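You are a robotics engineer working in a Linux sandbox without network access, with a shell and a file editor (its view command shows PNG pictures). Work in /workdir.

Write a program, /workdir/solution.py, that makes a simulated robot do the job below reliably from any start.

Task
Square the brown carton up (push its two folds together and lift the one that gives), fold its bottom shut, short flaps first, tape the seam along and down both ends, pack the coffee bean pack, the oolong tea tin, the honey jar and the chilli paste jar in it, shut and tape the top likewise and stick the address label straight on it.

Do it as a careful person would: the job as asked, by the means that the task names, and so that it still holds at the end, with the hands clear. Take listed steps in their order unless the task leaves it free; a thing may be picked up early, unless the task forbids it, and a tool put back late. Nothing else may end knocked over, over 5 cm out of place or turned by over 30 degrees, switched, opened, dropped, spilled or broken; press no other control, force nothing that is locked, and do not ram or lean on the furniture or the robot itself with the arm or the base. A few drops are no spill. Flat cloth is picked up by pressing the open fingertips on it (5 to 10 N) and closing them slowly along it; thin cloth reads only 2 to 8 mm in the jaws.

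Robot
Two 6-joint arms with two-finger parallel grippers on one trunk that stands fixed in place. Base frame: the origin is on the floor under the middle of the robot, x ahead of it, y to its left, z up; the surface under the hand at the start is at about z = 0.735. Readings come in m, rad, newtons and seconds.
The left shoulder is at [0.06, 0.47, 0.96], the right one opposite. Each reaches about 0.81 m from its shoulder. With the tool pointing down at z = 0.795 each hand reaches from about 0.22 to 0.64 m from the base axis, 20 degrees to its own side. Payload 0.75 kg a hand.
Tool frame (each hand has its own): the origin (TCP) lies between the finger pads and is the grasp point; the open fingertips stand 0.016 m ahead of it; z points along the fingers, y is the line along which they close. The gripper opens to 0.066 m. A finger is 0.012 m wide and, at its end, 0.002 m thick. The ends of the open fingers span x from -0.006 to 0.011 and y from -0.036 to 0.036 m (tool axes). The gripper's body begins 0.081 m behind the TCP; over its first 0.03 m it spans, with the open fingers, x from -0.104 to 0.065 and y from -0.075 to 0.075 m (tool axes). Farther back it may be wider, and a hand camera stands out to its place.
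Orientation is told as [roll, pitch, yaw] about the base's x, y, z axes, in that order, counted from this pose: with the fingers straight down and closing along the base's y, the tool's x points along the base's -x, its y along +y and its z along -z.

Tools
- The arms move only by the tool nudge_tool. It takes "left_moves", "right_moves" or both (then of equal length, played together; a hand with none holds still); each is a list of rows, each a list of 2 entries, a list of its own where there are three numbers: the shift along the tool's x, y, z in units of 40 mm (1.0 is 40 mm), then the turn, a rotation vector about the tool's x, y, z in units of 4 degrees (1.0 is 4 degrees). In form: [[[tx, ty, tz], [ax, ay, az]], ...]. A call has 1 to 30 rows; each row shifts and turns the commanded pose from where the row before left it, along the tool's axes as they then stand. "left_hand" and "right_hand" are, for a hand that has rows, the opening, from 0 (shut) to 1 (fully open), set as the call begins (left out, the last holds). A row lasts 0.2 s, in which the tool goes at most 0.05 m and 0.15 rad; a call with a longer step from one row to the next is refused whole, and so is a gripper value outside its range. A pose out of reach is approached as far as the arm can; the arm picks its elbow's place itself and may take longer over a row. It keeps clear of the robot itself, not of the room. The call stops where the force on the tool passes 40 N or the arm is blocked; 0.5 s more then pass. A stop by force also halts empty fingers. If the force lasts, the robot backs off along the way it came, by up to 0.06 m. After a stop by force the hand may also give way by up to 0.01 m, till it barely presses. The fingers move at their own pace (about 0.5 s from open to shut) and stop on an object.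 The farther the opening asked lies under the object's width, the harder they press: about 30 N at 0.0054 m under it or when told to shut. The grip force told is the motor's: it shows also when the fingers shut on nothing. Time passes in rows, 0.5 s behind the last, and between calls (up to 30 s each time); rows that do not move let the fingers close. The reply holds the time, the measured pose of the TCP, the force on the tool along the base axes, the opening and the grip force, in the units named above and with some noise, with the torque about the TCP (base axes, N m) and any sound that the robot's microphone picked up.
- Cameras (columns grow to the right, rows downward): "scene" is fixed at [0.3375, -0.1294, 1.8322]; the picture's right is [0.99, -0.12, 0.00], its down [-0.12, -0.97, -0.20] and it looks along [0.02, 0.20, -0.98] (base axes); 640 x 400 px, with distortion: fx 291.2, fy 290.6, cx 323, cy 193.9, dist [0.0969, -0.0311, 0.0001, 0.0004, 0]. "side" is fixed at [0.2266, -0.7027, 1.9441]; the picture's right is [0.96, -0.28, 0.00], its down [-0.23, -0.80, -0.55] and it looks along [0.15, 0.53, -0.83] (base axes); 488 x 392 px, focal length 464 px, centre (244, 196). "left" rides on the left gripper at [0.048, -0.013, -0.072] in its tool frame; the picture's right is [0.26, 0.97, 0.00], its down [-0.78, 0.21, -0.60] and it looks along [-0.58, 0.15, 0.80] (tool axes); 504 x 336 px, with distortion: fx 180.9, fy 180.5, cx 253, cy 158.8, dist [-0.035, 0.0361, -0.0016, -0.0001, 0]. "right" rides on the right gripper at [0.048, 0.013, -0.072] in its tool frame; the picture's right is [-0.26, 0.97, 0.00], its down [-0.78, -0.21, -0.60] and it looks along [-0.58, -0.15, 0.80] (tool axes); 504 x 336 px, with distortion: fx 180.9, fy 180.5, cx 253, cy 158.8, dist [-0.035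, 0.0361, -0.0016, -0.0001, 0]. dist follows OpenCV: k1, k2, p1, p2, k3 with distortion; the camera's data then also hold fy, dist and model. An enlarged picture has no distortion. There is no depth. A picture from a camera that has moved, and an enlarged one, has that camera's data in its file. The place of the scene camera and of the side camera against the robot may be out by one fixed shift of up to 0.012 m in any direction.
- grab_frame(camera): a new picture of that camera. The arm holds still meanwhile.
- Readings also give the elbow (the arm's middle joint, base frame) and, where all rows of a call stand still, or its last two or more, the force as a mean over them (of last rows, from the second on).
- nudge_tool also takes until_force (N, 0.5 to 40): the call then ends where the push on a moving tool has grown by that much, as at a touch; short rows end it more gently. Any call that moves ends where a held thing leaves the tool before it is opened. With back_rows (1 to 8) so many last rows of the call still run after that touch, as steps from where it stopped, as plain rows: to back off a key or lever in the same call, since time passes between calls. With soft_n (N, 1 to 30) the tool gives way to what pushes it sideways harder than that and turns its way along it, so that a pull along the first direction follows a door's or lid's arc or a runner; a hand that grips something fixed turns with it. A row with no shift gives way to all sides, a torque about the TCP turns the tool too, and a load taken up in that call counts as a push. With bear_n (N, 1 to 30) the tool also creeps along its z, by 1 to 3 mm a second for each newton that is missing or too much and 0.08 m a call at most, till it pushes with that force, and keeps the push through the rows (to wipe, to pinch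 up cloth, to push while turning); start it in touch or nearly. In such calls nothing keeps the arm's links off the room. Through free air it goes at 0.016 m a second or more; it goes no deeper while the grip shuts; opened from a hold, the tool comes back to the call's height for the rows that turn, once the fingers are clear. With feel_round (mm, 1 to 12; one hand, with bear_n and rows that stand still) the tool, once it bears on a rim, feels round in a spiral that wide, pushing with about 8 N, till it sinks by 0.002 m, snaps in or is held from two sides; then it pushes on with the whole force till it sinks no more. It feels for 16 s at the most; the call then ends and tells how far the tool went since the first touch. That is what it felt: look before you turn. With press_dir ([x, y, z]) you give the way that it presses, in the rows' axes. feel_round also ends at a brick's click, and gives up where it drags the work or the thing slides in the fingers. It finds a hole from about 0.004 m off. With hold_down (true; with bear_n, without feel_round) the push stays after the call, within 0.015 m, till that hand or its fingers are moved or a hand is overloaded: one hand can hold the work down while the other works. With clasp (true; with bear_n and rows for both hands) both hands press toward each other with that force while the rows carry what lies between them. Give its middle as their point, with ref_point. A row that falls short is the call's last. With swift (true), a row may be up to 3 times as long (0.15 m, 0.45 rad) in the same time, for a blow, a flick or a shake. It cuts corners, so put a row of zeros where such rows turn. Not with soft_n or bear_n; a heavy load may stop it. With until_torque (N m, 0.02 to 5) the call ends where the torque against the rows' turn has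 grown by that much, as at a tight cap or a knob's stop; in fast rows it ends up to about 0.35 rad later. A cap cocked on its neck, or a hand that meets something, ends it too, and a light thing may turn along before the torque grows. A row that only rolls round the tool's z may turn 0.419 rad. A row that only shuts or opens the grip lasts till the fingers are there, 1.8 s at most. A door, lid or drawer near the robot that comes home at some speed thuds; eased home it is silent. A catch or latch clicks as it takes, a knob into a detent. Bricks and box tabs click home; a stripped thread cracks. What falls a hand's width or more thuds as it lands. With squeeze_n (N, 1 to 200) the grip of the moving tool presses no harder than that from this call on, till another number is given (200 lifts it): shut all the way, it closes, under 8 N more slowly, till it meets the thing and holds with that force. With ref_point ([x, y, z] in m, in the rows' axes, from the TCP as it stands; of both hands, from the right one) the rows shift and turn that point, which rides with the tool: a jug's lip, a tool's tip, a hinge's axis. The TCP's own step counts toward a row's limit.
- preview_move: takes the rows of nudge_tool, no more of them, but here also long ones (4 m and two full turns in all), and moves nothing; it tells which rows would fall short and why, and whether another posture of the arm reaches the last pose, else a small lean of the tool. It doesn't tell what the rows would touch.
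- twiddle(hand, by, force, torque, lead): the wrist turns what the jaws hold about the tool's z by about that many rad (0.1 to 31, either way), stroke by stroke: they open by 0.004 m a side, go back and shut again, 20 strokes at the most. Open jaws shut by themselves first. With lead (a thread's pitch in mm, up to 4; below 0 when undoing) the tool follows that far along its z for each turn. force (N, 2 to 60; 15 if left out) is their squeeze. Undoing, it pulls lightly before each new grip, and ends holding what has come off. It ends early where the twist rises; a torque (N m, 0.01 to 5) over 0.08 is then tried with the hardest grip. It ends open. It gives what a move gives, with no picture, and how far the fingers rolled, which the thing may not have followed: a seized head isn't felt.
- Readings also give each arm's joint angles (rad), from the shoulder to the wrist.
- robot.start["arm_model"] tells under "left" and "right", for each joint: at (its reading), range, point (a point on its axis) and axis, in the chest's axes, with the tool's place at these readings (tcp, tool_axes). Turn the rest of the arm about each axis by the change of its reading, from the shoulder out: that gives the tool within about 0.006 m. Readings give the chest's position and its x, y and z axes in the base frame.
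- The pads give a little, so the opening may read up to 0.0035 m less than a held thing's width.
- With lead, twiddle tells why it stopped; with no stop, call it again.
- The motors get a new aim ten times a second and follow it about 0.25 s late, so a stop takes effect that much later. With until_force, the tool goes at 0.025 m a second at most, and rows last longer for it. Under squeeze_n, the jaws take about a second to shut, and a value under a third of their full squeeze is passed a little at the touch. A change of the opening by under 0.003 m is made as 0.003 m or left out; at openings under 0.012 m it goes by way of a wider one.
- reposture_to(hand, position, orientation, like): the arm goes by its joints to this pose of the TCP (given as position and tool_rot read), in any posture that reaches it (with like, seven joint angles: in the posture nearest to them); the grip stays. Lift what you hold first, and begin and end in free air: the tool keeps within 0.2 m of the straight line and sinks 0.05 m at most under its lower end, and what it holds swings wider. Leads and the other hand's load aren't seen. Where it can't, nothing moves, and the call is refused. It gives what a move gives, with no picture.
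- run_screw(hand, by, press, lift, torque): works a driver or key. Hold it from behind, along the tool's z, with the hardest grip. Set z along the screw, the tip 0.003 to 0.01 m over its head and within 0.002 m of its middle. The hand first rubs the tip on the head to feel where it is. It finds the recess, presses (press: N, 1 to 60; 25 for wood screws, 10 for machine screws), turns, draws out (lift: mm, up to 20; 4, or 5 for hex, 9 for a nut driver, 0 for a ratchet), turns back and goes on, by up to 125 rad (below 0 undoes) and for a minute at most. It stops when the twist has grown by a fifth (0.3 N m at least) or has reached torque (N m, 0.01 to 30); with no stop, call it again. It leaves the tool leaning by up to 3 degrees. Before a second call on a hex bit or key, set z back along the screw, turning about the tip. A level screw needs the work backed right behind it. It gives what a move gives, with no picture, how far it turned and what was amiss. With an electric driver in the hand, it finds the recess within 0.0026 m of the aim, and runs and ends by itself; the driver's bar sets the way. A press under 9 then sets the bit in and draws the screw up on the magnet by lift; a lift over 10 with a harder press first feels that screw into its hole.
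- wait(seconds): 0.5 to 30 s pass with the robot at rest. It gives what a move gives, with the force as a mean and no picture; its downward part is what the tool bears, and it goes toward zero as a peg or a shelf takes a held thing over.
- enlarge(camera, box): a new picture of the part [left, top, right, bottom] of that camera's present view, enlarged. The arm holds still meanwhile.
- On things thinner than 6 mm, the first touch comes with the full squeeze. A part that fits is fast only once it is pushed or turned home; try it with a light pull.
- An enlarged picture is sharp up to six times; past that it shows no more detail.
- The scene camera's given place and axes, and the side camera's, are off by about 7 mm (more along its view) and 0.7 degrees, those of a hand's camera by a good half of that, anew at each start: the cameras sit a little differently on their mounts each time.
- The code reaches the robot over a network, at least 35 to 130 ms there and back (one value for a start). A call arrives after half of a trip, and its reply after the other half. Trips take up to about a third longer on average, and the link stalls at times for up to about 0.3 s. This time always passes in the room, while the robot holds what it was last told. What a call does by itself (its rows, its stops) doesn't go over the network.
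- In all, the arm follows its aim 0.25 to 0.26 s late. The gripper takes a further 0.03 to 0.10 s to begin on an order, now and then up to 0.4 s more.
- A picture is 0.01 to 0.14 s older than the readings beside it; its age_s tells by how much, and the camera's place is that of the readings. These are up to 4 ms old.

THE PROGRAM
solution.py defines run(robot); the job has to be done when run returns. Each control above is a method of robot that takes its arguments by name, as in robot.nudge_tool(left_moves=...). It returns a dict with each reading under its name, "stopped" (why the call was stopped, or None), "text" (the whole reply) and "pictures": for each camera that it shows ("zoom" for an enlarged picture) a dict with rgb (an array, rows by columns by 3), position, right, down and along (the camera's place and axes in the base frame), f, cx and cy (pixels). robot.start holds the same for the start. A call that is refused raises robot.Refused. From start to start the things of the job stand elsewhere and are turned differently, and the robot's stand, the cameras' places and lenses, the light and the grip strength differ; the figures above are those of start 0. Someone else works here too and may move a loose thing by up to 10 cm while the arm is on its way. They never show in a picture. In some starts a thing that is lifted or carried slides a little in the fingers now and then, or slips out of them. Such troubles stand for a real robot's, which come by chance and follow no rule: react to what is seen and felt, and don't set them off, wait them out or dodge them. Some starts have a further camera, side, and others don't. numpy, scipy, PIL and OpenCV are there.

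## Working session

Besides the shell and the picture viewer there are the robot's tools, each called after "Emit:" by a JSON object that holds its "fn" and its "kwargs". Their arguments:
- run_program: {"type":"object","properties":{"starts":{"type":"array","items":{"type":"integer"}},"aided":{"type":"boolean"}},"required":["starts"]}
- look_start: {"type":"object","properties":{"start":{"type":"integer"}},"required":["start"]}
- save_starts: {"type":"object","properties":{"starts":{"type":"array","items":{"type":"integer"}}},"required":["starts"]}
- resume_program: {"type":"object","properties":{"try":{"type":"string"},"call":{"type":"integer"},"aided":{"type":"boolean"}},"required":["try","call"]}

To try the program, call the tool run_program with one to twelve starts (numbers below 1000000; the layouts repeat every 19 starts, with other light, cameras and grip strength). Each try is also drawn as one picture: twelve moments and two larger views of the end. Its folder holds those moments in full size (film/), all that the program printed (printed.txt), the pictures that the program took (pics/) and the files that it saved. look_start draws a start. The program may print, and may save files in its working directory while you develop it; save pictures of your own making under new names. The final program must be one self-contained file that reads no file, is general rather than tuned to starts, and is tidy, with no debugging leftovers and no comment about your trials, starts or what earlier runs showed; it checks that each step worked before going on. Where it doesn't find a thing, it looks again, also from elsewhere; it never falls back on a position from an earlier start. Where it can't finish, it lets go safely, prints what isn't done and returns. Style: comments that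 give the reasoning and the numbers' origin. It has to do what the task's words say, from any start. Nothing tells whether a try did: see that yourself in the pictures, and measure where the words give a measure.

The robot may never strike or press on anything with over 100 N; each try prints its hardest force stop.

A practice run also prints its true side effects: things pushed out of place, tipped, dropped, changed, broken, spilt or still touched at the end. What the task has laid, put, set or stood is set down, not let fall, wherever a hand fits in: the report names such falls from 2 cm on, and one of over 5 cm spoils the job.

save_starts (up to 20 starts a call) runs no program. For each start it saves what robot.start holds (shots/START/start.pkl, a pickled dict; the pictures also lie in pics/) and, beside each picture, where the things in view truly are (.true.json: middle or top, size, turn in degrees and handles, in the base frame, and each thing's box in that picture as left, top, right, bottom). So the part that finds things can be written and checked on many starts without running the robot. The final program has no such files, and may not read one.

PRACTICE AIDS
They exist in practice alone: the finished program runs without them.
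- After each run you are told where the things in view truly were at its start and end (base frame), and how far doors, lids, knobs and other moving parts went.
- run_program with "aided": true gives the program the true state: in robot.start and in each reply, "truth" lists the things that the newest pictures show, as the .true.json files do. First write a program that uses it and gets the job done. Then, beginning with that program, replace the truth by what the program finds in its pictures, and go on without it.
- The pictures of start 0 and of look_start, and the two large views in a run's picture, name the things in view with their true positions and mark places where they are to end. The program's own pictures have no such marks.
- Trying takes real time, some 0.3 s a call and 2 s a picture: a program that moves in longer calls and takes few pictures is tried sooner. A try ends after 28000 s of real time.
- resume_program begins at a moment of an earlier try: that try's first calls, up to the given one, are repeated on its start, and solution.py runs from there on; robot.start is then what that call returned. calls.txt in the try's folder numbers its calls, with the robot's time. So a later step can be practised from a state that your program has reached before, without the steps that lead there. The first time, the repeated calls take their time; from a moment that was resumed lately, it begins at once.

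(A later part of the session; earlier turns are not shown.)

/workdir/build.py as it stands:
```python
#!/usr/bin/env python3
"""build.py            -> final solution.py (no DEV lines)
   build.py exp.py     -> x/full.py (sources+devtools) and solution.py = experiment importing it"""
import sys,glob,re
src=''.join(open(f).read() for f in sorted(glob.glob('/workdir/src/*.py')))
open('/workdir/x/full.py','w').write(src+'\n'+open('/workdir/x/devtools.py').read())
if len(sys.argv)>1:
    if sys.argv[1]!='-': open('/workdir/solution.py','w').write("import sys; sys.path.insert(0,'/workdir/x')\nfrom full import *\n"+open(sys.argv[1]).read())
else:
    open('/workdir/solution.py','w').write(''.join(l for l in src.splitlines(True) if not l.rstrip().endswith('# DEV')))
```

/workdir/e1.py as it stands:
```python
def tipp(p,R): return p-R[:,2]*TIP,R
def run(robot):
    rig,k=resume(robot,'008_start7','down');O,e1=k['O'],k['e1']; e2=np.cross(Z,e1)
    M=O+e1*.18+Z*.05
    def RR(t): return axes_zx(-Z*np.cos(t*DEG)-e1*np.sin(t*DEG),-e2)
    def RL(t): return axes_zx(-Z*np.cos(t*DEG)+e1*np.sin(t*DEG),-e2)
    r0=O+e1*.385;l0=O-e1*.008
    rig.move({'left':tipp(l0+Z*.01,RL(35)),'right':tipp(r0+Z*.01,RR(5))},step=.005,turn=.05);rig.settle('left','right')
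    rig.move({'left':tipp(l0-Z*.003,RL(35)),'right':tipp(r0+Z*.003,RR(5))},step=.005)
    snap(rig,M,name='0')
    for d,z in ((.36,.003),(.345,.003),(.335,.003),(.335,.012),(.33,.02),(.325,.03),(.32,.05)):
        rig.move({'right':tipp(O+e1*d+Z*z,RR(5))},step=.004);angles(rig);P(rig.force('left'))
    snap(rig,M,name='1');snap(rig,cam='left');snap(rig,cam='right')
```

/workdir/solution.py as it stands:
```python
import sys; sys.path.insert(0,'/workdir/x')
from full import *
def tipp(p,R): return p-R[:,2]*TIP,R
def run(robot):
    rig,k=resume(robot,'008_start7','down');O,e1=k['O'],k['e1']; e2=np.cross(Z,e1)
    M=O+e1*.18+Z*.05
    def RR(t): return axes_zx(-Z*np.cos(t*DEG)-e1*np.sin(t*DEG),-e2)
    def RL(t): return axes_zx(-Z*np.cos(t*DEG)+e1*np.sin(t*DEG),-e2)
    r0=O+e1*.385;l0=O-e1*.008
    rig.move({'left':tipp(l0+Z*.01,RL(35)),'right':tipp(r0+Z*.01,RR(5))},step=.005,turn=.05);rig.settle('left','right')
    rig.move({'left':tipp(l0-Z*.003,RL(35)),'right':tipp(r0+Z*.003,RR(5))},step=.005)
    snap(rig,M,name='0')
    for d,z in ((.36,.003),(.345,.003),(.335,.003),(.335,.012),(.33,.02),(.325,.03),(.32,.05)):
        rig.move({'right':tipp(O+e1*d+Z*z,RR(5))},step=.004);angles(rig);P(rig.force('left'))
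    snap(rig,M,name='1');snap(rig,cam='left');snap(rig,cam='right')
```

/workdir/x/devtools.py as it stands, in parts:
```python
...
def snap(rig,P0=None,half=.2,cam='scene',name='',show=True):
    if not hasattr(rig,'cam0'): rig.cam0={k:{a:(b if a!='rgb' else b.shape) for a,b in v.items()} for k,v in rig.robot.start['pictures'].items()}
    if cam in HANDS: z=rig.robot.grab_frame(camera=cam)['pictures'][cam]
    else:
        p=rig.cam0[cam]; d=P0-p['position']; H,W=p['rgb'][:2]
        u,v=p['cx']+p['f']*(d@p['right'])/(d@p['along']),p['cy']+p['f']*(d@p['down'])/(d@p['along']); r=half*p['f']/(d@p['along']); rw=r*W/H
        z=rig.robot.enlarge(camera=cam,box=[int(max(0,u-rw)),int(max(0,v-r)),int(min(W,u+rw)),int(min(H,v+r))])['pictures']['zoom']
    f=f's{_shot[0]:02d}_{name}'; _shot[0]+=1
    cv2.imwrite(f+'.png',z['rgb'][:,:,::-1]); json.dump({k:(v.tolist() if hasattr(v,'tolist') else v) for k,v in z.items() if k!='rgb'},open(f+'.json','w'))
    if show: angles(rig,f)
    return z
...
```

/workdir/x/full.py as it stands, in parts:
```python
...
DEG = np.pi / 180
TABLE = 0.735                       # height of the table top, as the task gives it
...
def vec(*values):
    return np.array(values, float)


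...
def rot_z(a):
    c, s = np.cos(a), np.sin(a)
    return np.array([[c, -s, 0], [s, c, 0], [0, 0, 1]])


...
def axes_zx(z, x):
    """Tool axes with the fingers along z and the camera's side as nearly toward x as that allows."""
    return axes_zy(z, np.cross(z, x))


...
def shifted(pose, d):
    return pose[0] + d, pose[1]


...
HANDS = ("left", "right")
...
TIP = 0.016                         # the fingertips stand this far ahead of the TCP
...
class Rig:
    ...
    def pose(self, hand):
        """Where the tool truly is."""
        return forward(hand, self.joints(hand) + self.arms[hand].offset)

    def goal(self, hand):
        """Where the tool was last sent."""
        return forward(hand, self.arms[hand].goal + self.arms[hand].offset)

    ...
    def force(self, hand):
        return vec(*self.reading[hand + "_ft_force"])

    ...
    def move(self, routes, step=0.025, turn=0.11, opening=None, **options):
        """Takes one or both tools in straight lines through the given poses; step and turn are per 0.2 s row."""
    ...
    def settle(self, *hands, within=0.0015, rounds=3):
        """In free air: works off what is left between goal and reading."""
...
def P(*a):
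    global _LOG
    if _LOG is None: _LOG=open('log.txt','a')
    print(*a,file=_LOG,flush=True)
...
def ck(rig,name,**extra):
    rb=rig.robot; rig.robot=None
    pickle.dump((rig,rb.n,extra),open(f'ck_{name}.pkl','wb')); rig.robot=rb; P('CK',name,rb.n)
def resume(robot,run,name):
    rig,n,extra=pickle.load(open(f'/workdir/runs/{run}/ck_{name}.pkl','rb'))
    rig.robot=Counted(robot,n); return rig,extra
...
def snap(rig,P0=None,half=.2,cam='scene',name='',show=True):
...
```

```bash
cd /workdir; N=28 C=150 ./L 4 350
```

```text
/workdir/runs/009_start7
#7 t=12.5 l [0.363 0.257 0.758] e[2 1 4] r[-0.1 -0.3 -0.1] F[ 0.4 -0.6  0.8] w0.0 19.9 q[ 0.31  0.48  2.22  1.25  0.65 -0.8 ]
#7 t=12.5 r [ 0.356 -0.146  0.761] e[ 1 -1 -1] r[ 0.1  0.3 -0.2] F[-3.1 -2.4  1.1] w0.0 21.0 q[0.81 0.6  1.79 0.04 0.77 0.72]
#8 t=13.2 l [0.363 0.257 0.758] e[0 1 1] r[-0.3 -0.  -0. ] F[0.8 0.  1.9] w0.0 20.9 q[ 0.31  0.5   2.22  1.26  0.65 -0.82]
#8 t=13.2 r [ 0.356 -0.146  0.761] e[0 1 0] r[ 0.1  0.2 -0.1] F[-1.9 -2.6  1. ] w0.0 20.5 q[0.82 0.6  1.78 0.04 0.78 0.72]
#9 t=14.4 l [0.363 0.257 0.745] e[1 1 3] r[-0.4 -0.5 -0.2] F[-8.2  6.6 13.5] w0.0 20.7 q[ 0.31  0.53  2.21  1.31  0.64 -0.88]
#9 t=14.4 r [ 0.356 -0.146  0.754] e[1 1 0] r[-0.1  0.1 -0. ] F[-1.8 -1.5  1.8] w0.0 21.2 q[0.82 0.61 1.78 0.04 0.76 0.72]
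  File "/workdir/x/full.py", line 333, in snap
    p=rig.cam0[cam]; d=P0-p['position']; H,W=p['rgb'][:2]
      ~~~~~~~~^^^^^
KeyError: 'scene'
```

View /workdir/v/m.png

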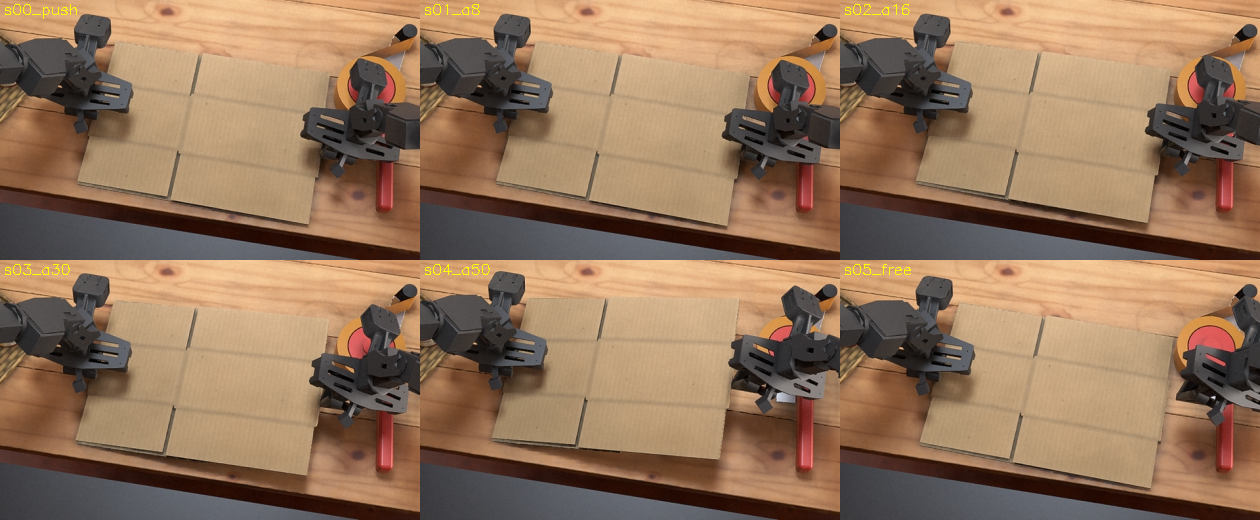

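```bash
cd /workdir; python3 - <<'E'
s=open('x/devtools.py').read()
s=s.replace("""    if not hasattr(rig,'cam0'): rig.cam0={k:{a:(b if a!='rgb' else b.shape) for a,b in v.items()} for k,v in rig.robot.start['pictures'].items()}
""","""    if not hasattr(rig,'cam0'): rig.cam0={}
    if cam not in HANDS and cam not in rig.cam0:
        v=rig.robot.start['pictures'].get(cam) or rig.robot.grab_frame(camera=cam)['pictures'][cam]
        rig.cam0[cam]={a:(b if a!='rgb' else b.shape) for a,b in v.items()}
""")
open('x/devtools.py','w').write(s)
E
sed -i 's|^ls \$d|rm -f /workdir/v/m.png; ls $d|' L; ./build.py e1.py
```

```text
(no output)
```

Emit:
{"fn": "resume_program", "kwargs": {"try": "008_start7", "call": 6, "aided": true}}

```text
start 7: the program ran to its end; ended at 26 s after 15 calls; force stops 1, the hardest at 40 N; side effects: pc carton is still touched; pc carton back is still touched; picture: runs/010_start7/film.png
truly, at the start (base frame, m): brown carton middle [0.361, 0.13, 0.737], turned -91.0 degrees; coffee bean pack middle [0.369, 0.528, 0.779], turned -28.0 degrees; brown carton inside top [0.316, 0.131, 0.813], turned -91.0 degrees; oolong tea tin middle [0.449, 0.486, 0.776], turned -28.0 degrees; honey jar middle [0.327, 0.449, 0.771], turned -28.0 degrees; chilli paste jar middle [0.406, 0.406, 0.765], turned -28.0 degrees; address label middle [0.394, -0.356, 0.81], turned -90.0 degrees; label feeder middle [0.42, -0.356, 0.772], turned -90.0 degrees; red tape gun middle [0.419, -0.195, 0.764], turned 4.0 degrees; flat produce tray middle [0.388, 0.467, 0.742], turned -28.0 degrees; brown carton left bottom flap middle [0.276, 0.166, 0.743], turned to 0.0 degrees (shut 90.0, open 0.0); brown carton left wall middle [0.361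, 0.165, 0.743], turned to 2.0 degrees (shut 90.0, open 0.0); brown carton front bottom flap middle [0.272, 0.131, 0.737], turned to 0.0 degrees (shut 90.0, open 0.0)
truly, at the end (base frame, m): brown carton middle [0.37, 0.146, 0.751], turned -90.0 degrees; coffee bean pack middle [0.369, 0.528, 0.779], turned -28.0 degrees; brown carton inside top [0.325, 0.153, 0.827], turned -90.0 degrees; oolong tea tin middle [0.449, 0.486, 0.776], turned -28.0 degrees; honey jar middle [0.327, 0.449, 0.771], turned -28.0 degrees; chilli paste jar middle [0.406, 0.406, 0.765], turned -28.0 degrees; address label middle [0.394, -0.356, 0.81], turned -90.0 degrees; brown carton left wall middle [0.37, 0.182, 0.754], turned to 2.0 degrees (shut 90.0, open 0.0); brown carton right bottom flap middle [0.284, -0.038, 0.77], turned to -0.0 degrees (shut 90.0, open 0.0); brown carton left bottom flap middle [0.285, 0.182, 0.754], turned to 0.0 degrees (shut 90.0, open 0.0); brown carton back wall middle [0.369, -0.003, 0.773], turned to 178.0 degrees (shut 90.0, open 0.0); red tape gun middle [0.419, -0.195, 0.764], turned 4.0 degrees; brown carton left top flap middle [0.455, 0.181, 0.754], turned to 0.0 degrees (shut 90.0, open 0.0); brown carton back bottom flap middle [0.28, -0.002, 0.773], turned to 0.0 degrees (shut 90.0, open 0.0); brown carton front bottom flap middle [0.281, 0.146, 0.751], turned to 0.0 degrees (shut 90.0, open 0.0); brown carton back top flap middle [0.458, -0.003, 0.773], turned to 0.0 degrees (shut 90.0, open 0.0)
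truly, parts that move: brown carton left bottom flap turns from 90 (shut) to 0 (open) degrees: 0 at the start, 0 to 0 on the way, 0 at the end; brown carton left wall turns from 90 (shut) to 0 (open) degrees: 2 at the start, 2 to 2 on the way, 2 at the end; brown carton front bottom flap turns from 90 (shut) to 0 (open) degrees: 0 at the start, 0 to 0 on the way, 0 at the end; brown carton right wall turns from 90 (shut) to 0 (open) degrees: 2 at the start, 2 to 2 on the way, 2 at the end; brown carton right bottom flap turns from 90 (shut) to 0 (open) degrees: -0 at the start, -0 to -0 on the way, -0 at the end; brown carton left top flap turns from 90 (shut) to 0 (open) degrees: 0 at the start, 0 to 0 on the way, 0 at the end; brown carton back wall turns from 90 (shut) to 0 (open) degrees: 178 at the start, 178 to 178 on the way, 178 at the end; brown carton back bottom flap turns from 90 (shut) to 0 (open) degrees: 0 at the start, 0 to 0 on the way, 0 at the end
```

```bash
cd /workdir; N=24 C=150 ./L 4 350
```

```text
/workdir/runs/010_start7
[-9.2 12.  20.8]
#14 t=19.2 r [ 0.357 -0.096  0.754] e[  9 -28  -3] r[-2.9  1.1  0.4] F[ 1.9  1.3 -0.1] w0.0 0.1 q[ 0.85  0.69  1.63 -0.01  0.88  0.78]
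   !! ['stops so far: 1, the hardest at 40 N', 'stopped in row 3 (right hand): the force on the tool passed its limit at 40 N (the readings are from a
   ANG  bbf=0 bw=178 fbf=0 lbf=0 ltf=0 lw=2 rbf=-0 rw=2 [([0.366, 0.14, 0.739], -91.0, 1), ([0.419, -0.195, 0.764], 4.0, 0)]
[-1.   2.7  5.6]
#15 t=21.3 r [ 0.357 -0.096  0.763] e[  9 -24 -10] r[-2.7  0.9 -0.4] F[ -1.  -24.7  -1.7] w0.0 0.1 q[ 0.85  0.69  1.62 -0.01  0.88  0.8 ]
   !! ['stops so far: 1, the hardest at 40 N']
   ANG  bbf=0 bw=178 fbf=0 lbf=0 ltf=0 lw=2 rbf=-0 rw=2 [([0.367, 0.142, 0.74], -91.0, 1), ([0.419, -0.195, 0.764], 4.0, 0)]
[-3.3 12.1 13. ]
#16 t=22.5 r [ 0.357 -0.091  0.771] e[  6 -27 -14] r[-3.4  1.3 -0.3] F[ -1.1 -24.2  -2.8] w0.0 0.0 q[ 0.86  0.69  1.61 -0.01  0.91  0.81]
   !! ['stops so far: 1, the hardest at 40 N']
   ANG  bbf=0 bw=178 fbf=0 lbf=0 ltf=0 lw=2 rbf=-0 rw=2 [([0.367, 0.143, 0.741], -91.0, 0), ([0.419, -0.195, 0.764], 4.0, 0)]
[-2.8 12.9 12.2]
#17 t=23.7 r [ 0.357 -0.086  0.781] e[  8 -31 -15] r[-3.9  1.4 -0.2] F[ -1.2 -28.9  -2.4] w0.0 0.1 q[ 0.86  0.68  1.59 -0.02  0.95  0.82]
   !! ['stops so far: 1, the hardest at 40 N']
   ANG  bbf=0 bw=178 fbf=0 lbf=0 ltf=0 lw=2 rbf=-0 rw=2 [([0.368, 0.144, 0.744], -91.0, 1), ([0.419, -0.195, 0.764], 4.0, 0)]
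[-3.4 15.  13.2]
#18 t=25.4 r [ 0.357 -0.081  0.801] e[ 13 -32 -11] r[-4.1  0.6 -0.5] F[ -0.3 -31.8   0.1] w0.0 0.1 q[ 0.86  0.64  1.56 -0.04  1.01  0.83]
   !! ['stops so far: 1, the hardest at 40 N']
   ANG  bbf=0 bw=178 fbf=0 lbf=0 ltf=0 lw=2 rbf=-0 rw=2 [([0.37, 0.146, 0.751], -90.0, 5), ([0.419, -0.195, 0.764], 4.0, 0)]
[-3.4 16.8 13.9]
   ANG s01_1 bbf=0 bw=178 fbf=0 lbf=0 ltf=0 lw=2 rbf=-0 rw=2 [([0.37, 0.146, 0.751], -90.0, 5), ([0.419, -0.195, 0.764], 4.0, 0)]
   ANG s02_ bbf=0 bw=178 fbf=0 lbf=0 ltf=0 lw=2 rbf=-0 rw=2 [([0.37, 0.146, 0.751], -90.0, 5), ([0.419, -0.195, 0.764], 4.0, 0)]
   ANG s03_ bbf=0 btf=0 bw=178 fbf=0 lbf=0 ltf=0 lw=2 rbf=-0 [([0.37, 0.146, 0.751], -90.0, 5), ([0.419, -0.195, 0.764], 4.0, 0)]
```

View /workdir/v/m.png

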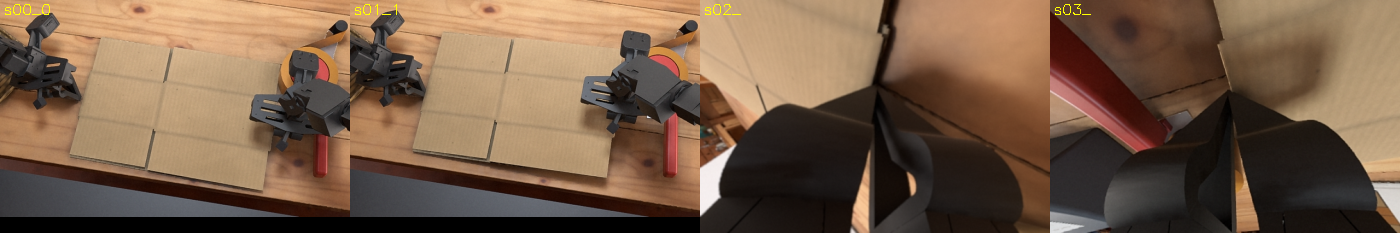

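```bash
cd /workdir
cat > e1.py <<'E'
import full
full.log_move=lambda *a:None
def run(robot):
    rig,k=resume(robot,'008_start7','down');O,e1=k['O'],k['e1']; e2=np.cross(Z,e1)
    M=O+e1*.18+Z*.05
    def RR(p,t):
        R=axes_zx(-Z*np.cos(t*DEG)-e1*np.sin(t*DEG),-e2); return p-R@vec(0,-.033,TIP),R
    def RL(p,t):
        R=axes_zx(-Z*np.cos(t*DEG)+e1*np.sin(t*DEG),-e2); return p-R@vec(0,.033,TIP),R
    def tips():
        l=rig.pose('left');r=rig.pose('right')
        a=l[0]+l[1]@vec(0,.033,TIP)-O;b=r[0]+r[1]@vec(0,-.033,TIP)-O
        return np.round([a@e1*1e3,a[2]*1e3,b@e1*1e3,b[2]*1e3],1),rig.force('left'),rig.force('right')
    rig.move({h:shifted(rig.goal(h),Z*.04) for h in HANDS},opening={h:.066 for h in HANDS})
    for zl,zr in ((.003,.0095),(.001,.0095),(.003,.007),(.001,.007),(.005,.011)):
        c=rig.robot.truth['brown carton'];e1=rot_z(c['yaw']*DEG)@X; e2=np.cross(Z,e1); O=vec(*c['centre'][:2],TABLE)-e1*.11
        rig.move({'left':RL(O-e1*.008+Z*.02,20),'right':RR(O+e1*.378+Z*.02,15)},step=.01)
        rig.move({'left':RL(O-e1*.008+Z*zl,20),'right':RR(O+e1*.378+Z*zr,15)},step=.005);rig.settle('left','right',within=.0007,rounds=4)
        P('try',zl,zr,tips())
        for d in (.002,.012,.022):
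            rig.move({'left':RL(O+e1*d+Z*zl,20),'right':RR(O+e1*(.37-d)+Z*zr,15)},step=.004)
            T=rig.robot.truth;P('  ',tips(),T['left wall']['now'],T['brown carton']['foot_top_z'],rig.reading['stopped'])
            if T['left wall']['now']>5: break
        if zl==.003 and zr==.0095:
            for h,box in (('left',[250,100,370,180]),('right',[130,100,250,180])):
                snap(rig,cam=h,show=False)
        if T['left wall']['now']>5: break
        rig.move({'left':RL(O-e1*.008+Z*zl,20),'right':RR(O+e1*.378+Z*zr,15)},step=.008)
    snap(rig,M);ck(rig,'poke',O=O,e1=e1)
E
./build.py e1.py
```

```text
(no output)
```

Emit:
{"fn": "resume_program", "kwargs": {"try": "008_start7", "call": 6, "aided": true}}

```text
start 7: the program ran to its end; ended at 65 s after 55 calls; force stops 3, the hardest at 41 N; side effects: none; picture: runs/011_start7/film.png
truly, at the start (base frame, m): brown carton middle [0.361, 0.13, 0.737], turned -91.0 degrees; coffee bean pack middle [0.369, 0.528, 0.779], turned -28.0 degrees; brown carton inside top [0.316, 0.131, 0.813], turned -91.0 degrees; oolong tea tin middle [0.449, 0.486, 0.776], turned -28.0 degrees; honey jar middle [0.327, 0.449, 0.771], turned -28.0 degrees; chilli paste jar middle [0.406, 0.406, 0.765], turned -28.0 degrees; address label middle [0.394, -0.356, 0.81], turned -90.0 degrees; label feeder middle [0.42, -0.356, 0.772], turned -90.0 degrees; red tape gun middle [0.419, -0.195, 0.764], turned 4.0 degrees; flat produce tray middle [0.388, 0.467, 0.742], turned -28.0 degrees; brown carton left bottom flap middle [0.276, 0.166, 0.743], turned to 0.0 degrees (shut 90.0, open 0.0); brown carton left wall middle [0.361, 0.165, 0.743], turned to 2.0 degrees (shut 90.0, open 0.0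); brown carton front bottom flap middle [0.272, 0.131, 0.737], turned to 0.0 degrees (shut 90.0, open 0.0)
truly, at the end (base frame, m): brown carton middle [0.368, 0.099, 0.737], turned -86.0 degrees; coffee bean pack middle [0.369, 0.528, 0.779], turned -28.0 degrees; brown carton inside top [0.323, 0.096, 0.813], turned -86.0 degrees; oolong tea tin middle [0.449, 0.486, 0.776], turned -28.0 degrees; honey jar middle [0.327, 0.449, 0.771], turned -28.0 degrees; chilli paste jar middle [0.406, 0.406, 0.765], turned -28.0 degrees; address label middle [0.394, -0.356, 0.81], turned -90.0 degrees; brown carton left wall middle [0.365, 0.134, 0.743], turned to 2.0 degrees (shut 90.0, open 0.0); brown carton back wall middle [0.378, -0.05, 0.746], turned to 178.0 degrees (shut 90.0, open 0.0); brown carton left bottom flap middle [0.28, 0.129, 0.743], turned to 0.1 degrees (shut 90.0, open 0.0); red tape gun middle [0.42, -0.223, 0.764], turned 12.0 degrees; brown carton left top flap middle [0.45, 0.14, 0.743], turned to 0.0 degrees (shut 90.0, open 0.0); brown carton back bottom flap middle [0.289, -0.056, 0.746], turned to 0.1 degrees (shut 90.0, open 0.0); brown carton front bottom flap middle [0.279, 0.093, 0.737], turned to 0.3 degrees (shut 90.0, open 0.0); brown carton front top flap middle [0.456, 0.105, 0.737], turned to 0.3 degrees (shut 90.0, open 0.0); brown carton back top flap middle [0.467, -0.044, 0.746], turned to 0.0 degrees (shut 90.0, open 0.0)
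truly, parts that move: brown carton left bottom flap turns from 90 (shut) to 0 (open) degrees: 0 at the start, 0 to 0.1 on the way, 0.1 at the end; brown carton left wall turns from 90 (shut) to 0 (open) degrees: 2 at the start, 2 to 2 on the way, 2 at the end; brown carton front bottom flap turns from 90 (shut) to 0 (open) degrees: 0 at the start, 0 to 0.3 on the way, 0.3 at the end; brown carton right wall turns from 90 (shut) to 0 (open) degrees: 2 at the start, 2 to 2 on the way, 2 at the end; brown carton right bottom flap turns from 90 (shut) to 0 (open) degrees: -0 at the start, -0 to 0.3 on the way, 0.3 at the end; brown carton left top flap turns from 90 (shut) to 0 (open) degrees: 0 at the start, 0 to 0 on the way, 0 at the end; brown carton back wall turns from 90 (shut) to 0 (open) degrees: 178 at the start, 178 to 178 on the way, 178 at the end; brown carton back bottom flap turns from 90 (shut) to 0 (open) degrees: 0 at the start, 0 to 0.1 on the way, 0.1 at the end
```

```bash
cd /workdir; sed -i 's/array//g' runs/*/log.txt; N=24 C=150 ./L 3 450
```

```text
/workdir/runs/011_start7
try 0.003 0.0095 (([ -9.4,   1.6, 377.9,   8.9]), ([-1.4,  1. ,  1. ]), ([0.4, 1. , 1.8]))
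   (([  0.2,   5.4, 373.1,   7.9]), ([-2.3,  5.2,  1.8]), ([-2.8, -4.2,  1. ])) 2.0 [0.735, 0.738] None
   (([ -0.1,   2.7, 371.4,   7.3]), ([-3.7, 16.4,  6.1]), ([ -6.6, -16.5,   9.4])) 2.0 [0.735, 0.739] None
   (([ -0.1,   2.4, 371.4,   6.9]), ([-6.4, 29.1, 13.5]), ([ -9.5, -29.5,  17.5])) 2.0 [0.735, 0.739] None
try 0.001 0.0095 (([ -9.3,  -0.3, 377.6,   8.6]), ([ 3.3, -0.9,  3.6]), ([ 0.2, -0.7,  0.7]))
   (([ -2.1,   0.5, 369. ,  13. ]), ([-2.8,  3.1,  2.7]), ([-2.5, -2.2,  1.1])) 2.0 [0.735, 0.739] None
   (([  7.3,   0.1, 359.1,  11.9]), ([-3.2,  3.3,  0.7]), ([-2.4, -2.7,  0.7])) 2.0 [0.735, 0.739] None
   (([ 16.5,   0.7, 348.3,  12.6]), ([-3.4,  4. ,  1.5]), ([-2.2, -3.4,  1.6])) 2.0 [0.735, 0.739] None
try 0.003 0.007 (([ -7.9,   2.6, 377.7,   6.1]), ([-1.7,  1. ,  0.1]), ([ 0.8, -0.5,  0.6]))
   (([ -4.2,   2.3, 368.5,  10.2]), ([-3.6,  7.3,  3.2]), ([-3.4, -6.2,  1.9])) 2.0 [0.735, 0.738] None
   (([ -3.9,   2.4, 367.4,   9.2]), ([-7. , 20.7, 11.8]), ([ -5.6, -18.3,   8.6])) 2.0 [0.735, 0.738] None
   (([ -2.9,   2.4, 369.5,   7.6]), ([-0.1,  1.5,  8.3]), ([ 1.7, -1.7,  0.3])) 2.0 [0.735, 0.738] stopped in row 3 (left hand): the force on the tool
try 0.001 0.007 (([ -7.5,   1.2, 377.8,   5.1]), ([-1.1,  0.5,  0.2]), ([-0.1,  0.7,  0.6]))
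   (([ -1.6,   0.4, 371.1,   8.1]), ([-3.2,  5.7,  5.2]), ([-3.1, -5.5,  1.6])) 2.0 [0.735, 0.739] None
   (([ -0.5,  -0.5, 371.2,   7.4]), ([-6.1, 21.7, 14.1]), ([ -5.5, -17.3,   7.6])) 2.0 [0.735, 0.739] None
   (([ -0.2,  -0.2, 372.9,   6.5]), ([-0.1,  3.5, 10.5]), ([ 0.2, -1.4,  6.2])) 2.0 [0.735, 0.739] stopped in row 3 (left hand): the force on the tool
try 0.005 0.011 (([ -7.5,   4.7, 377.6,  11.9]), ([ 0.4, -0.5,  1.2]), ([ 0.4, -0.4,  1. ]))
   (([  3.7,   7.1, 367.7,  12.7]), ([-2.6,  2.5,  1. ]), ([-2.7, -2.2,  0.5])) 2.0 [0.735, 0.738] None
   (([ 14.2,   8.3, 358.1,  12.4]), ([-2.7,  3. ,  0.4]), ([-2.2, -2.5,  0.9])) 2.0 [0.735, 0.739] None
   (([ 24.7,   8.6, 348.5,  12.5]), ([-2. ,  3.2,  3.1]), ([-2.3, -3. ,  0.9])) 2.0 [0.735, 0.738] None
   ANG s02_ bbf=0 btf=0 bw=178 fbf=0 ftf=0 lbf=0 ltf=0 lw=2 [([0.368, 0.099, 0.737], -86.0, 0), ([0.42, -0.223, 0.764], 12.0, 0)]
CK poke 61
```

View /workdir/v/m.png

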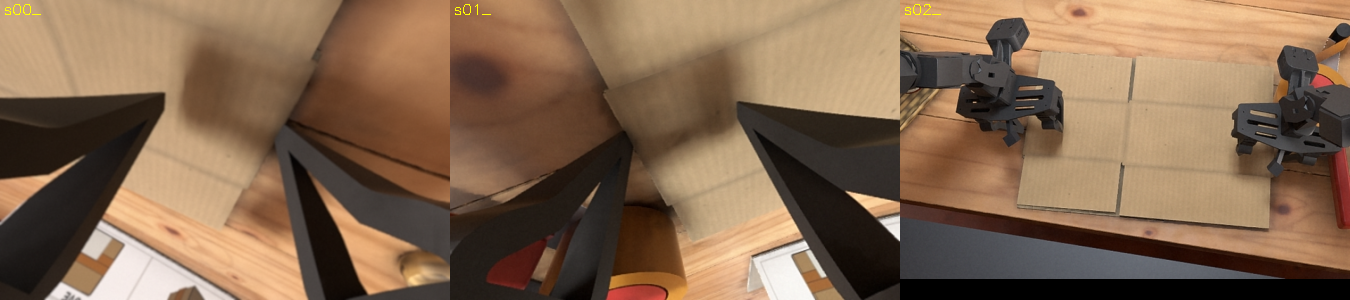

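```bash
cd /workdir; ls; ls runs | tail -20; wc -l src/* x/*.py
```

```text
L
build.py
e1.py
mont.py
pics
runs
shots
solution.py
src
start0
v
x
002_start7
003_start7
004_start7
005_start7
006_start0
006_start16
006_start7
007_start16
008_start7
009_start7
010_start7
011_start7
  138 src/a_math.py
  158 src/b_rig.py
   54 x/cal1.py
   45 x/cal2.py
   43 x/cal3.py
   27 x/cal4.py
  136 x/dev.py
   53 x/devtools.py
  350 x/full.py
   19 x/lib0.py
   13 x/rect.py
 1036 total
```

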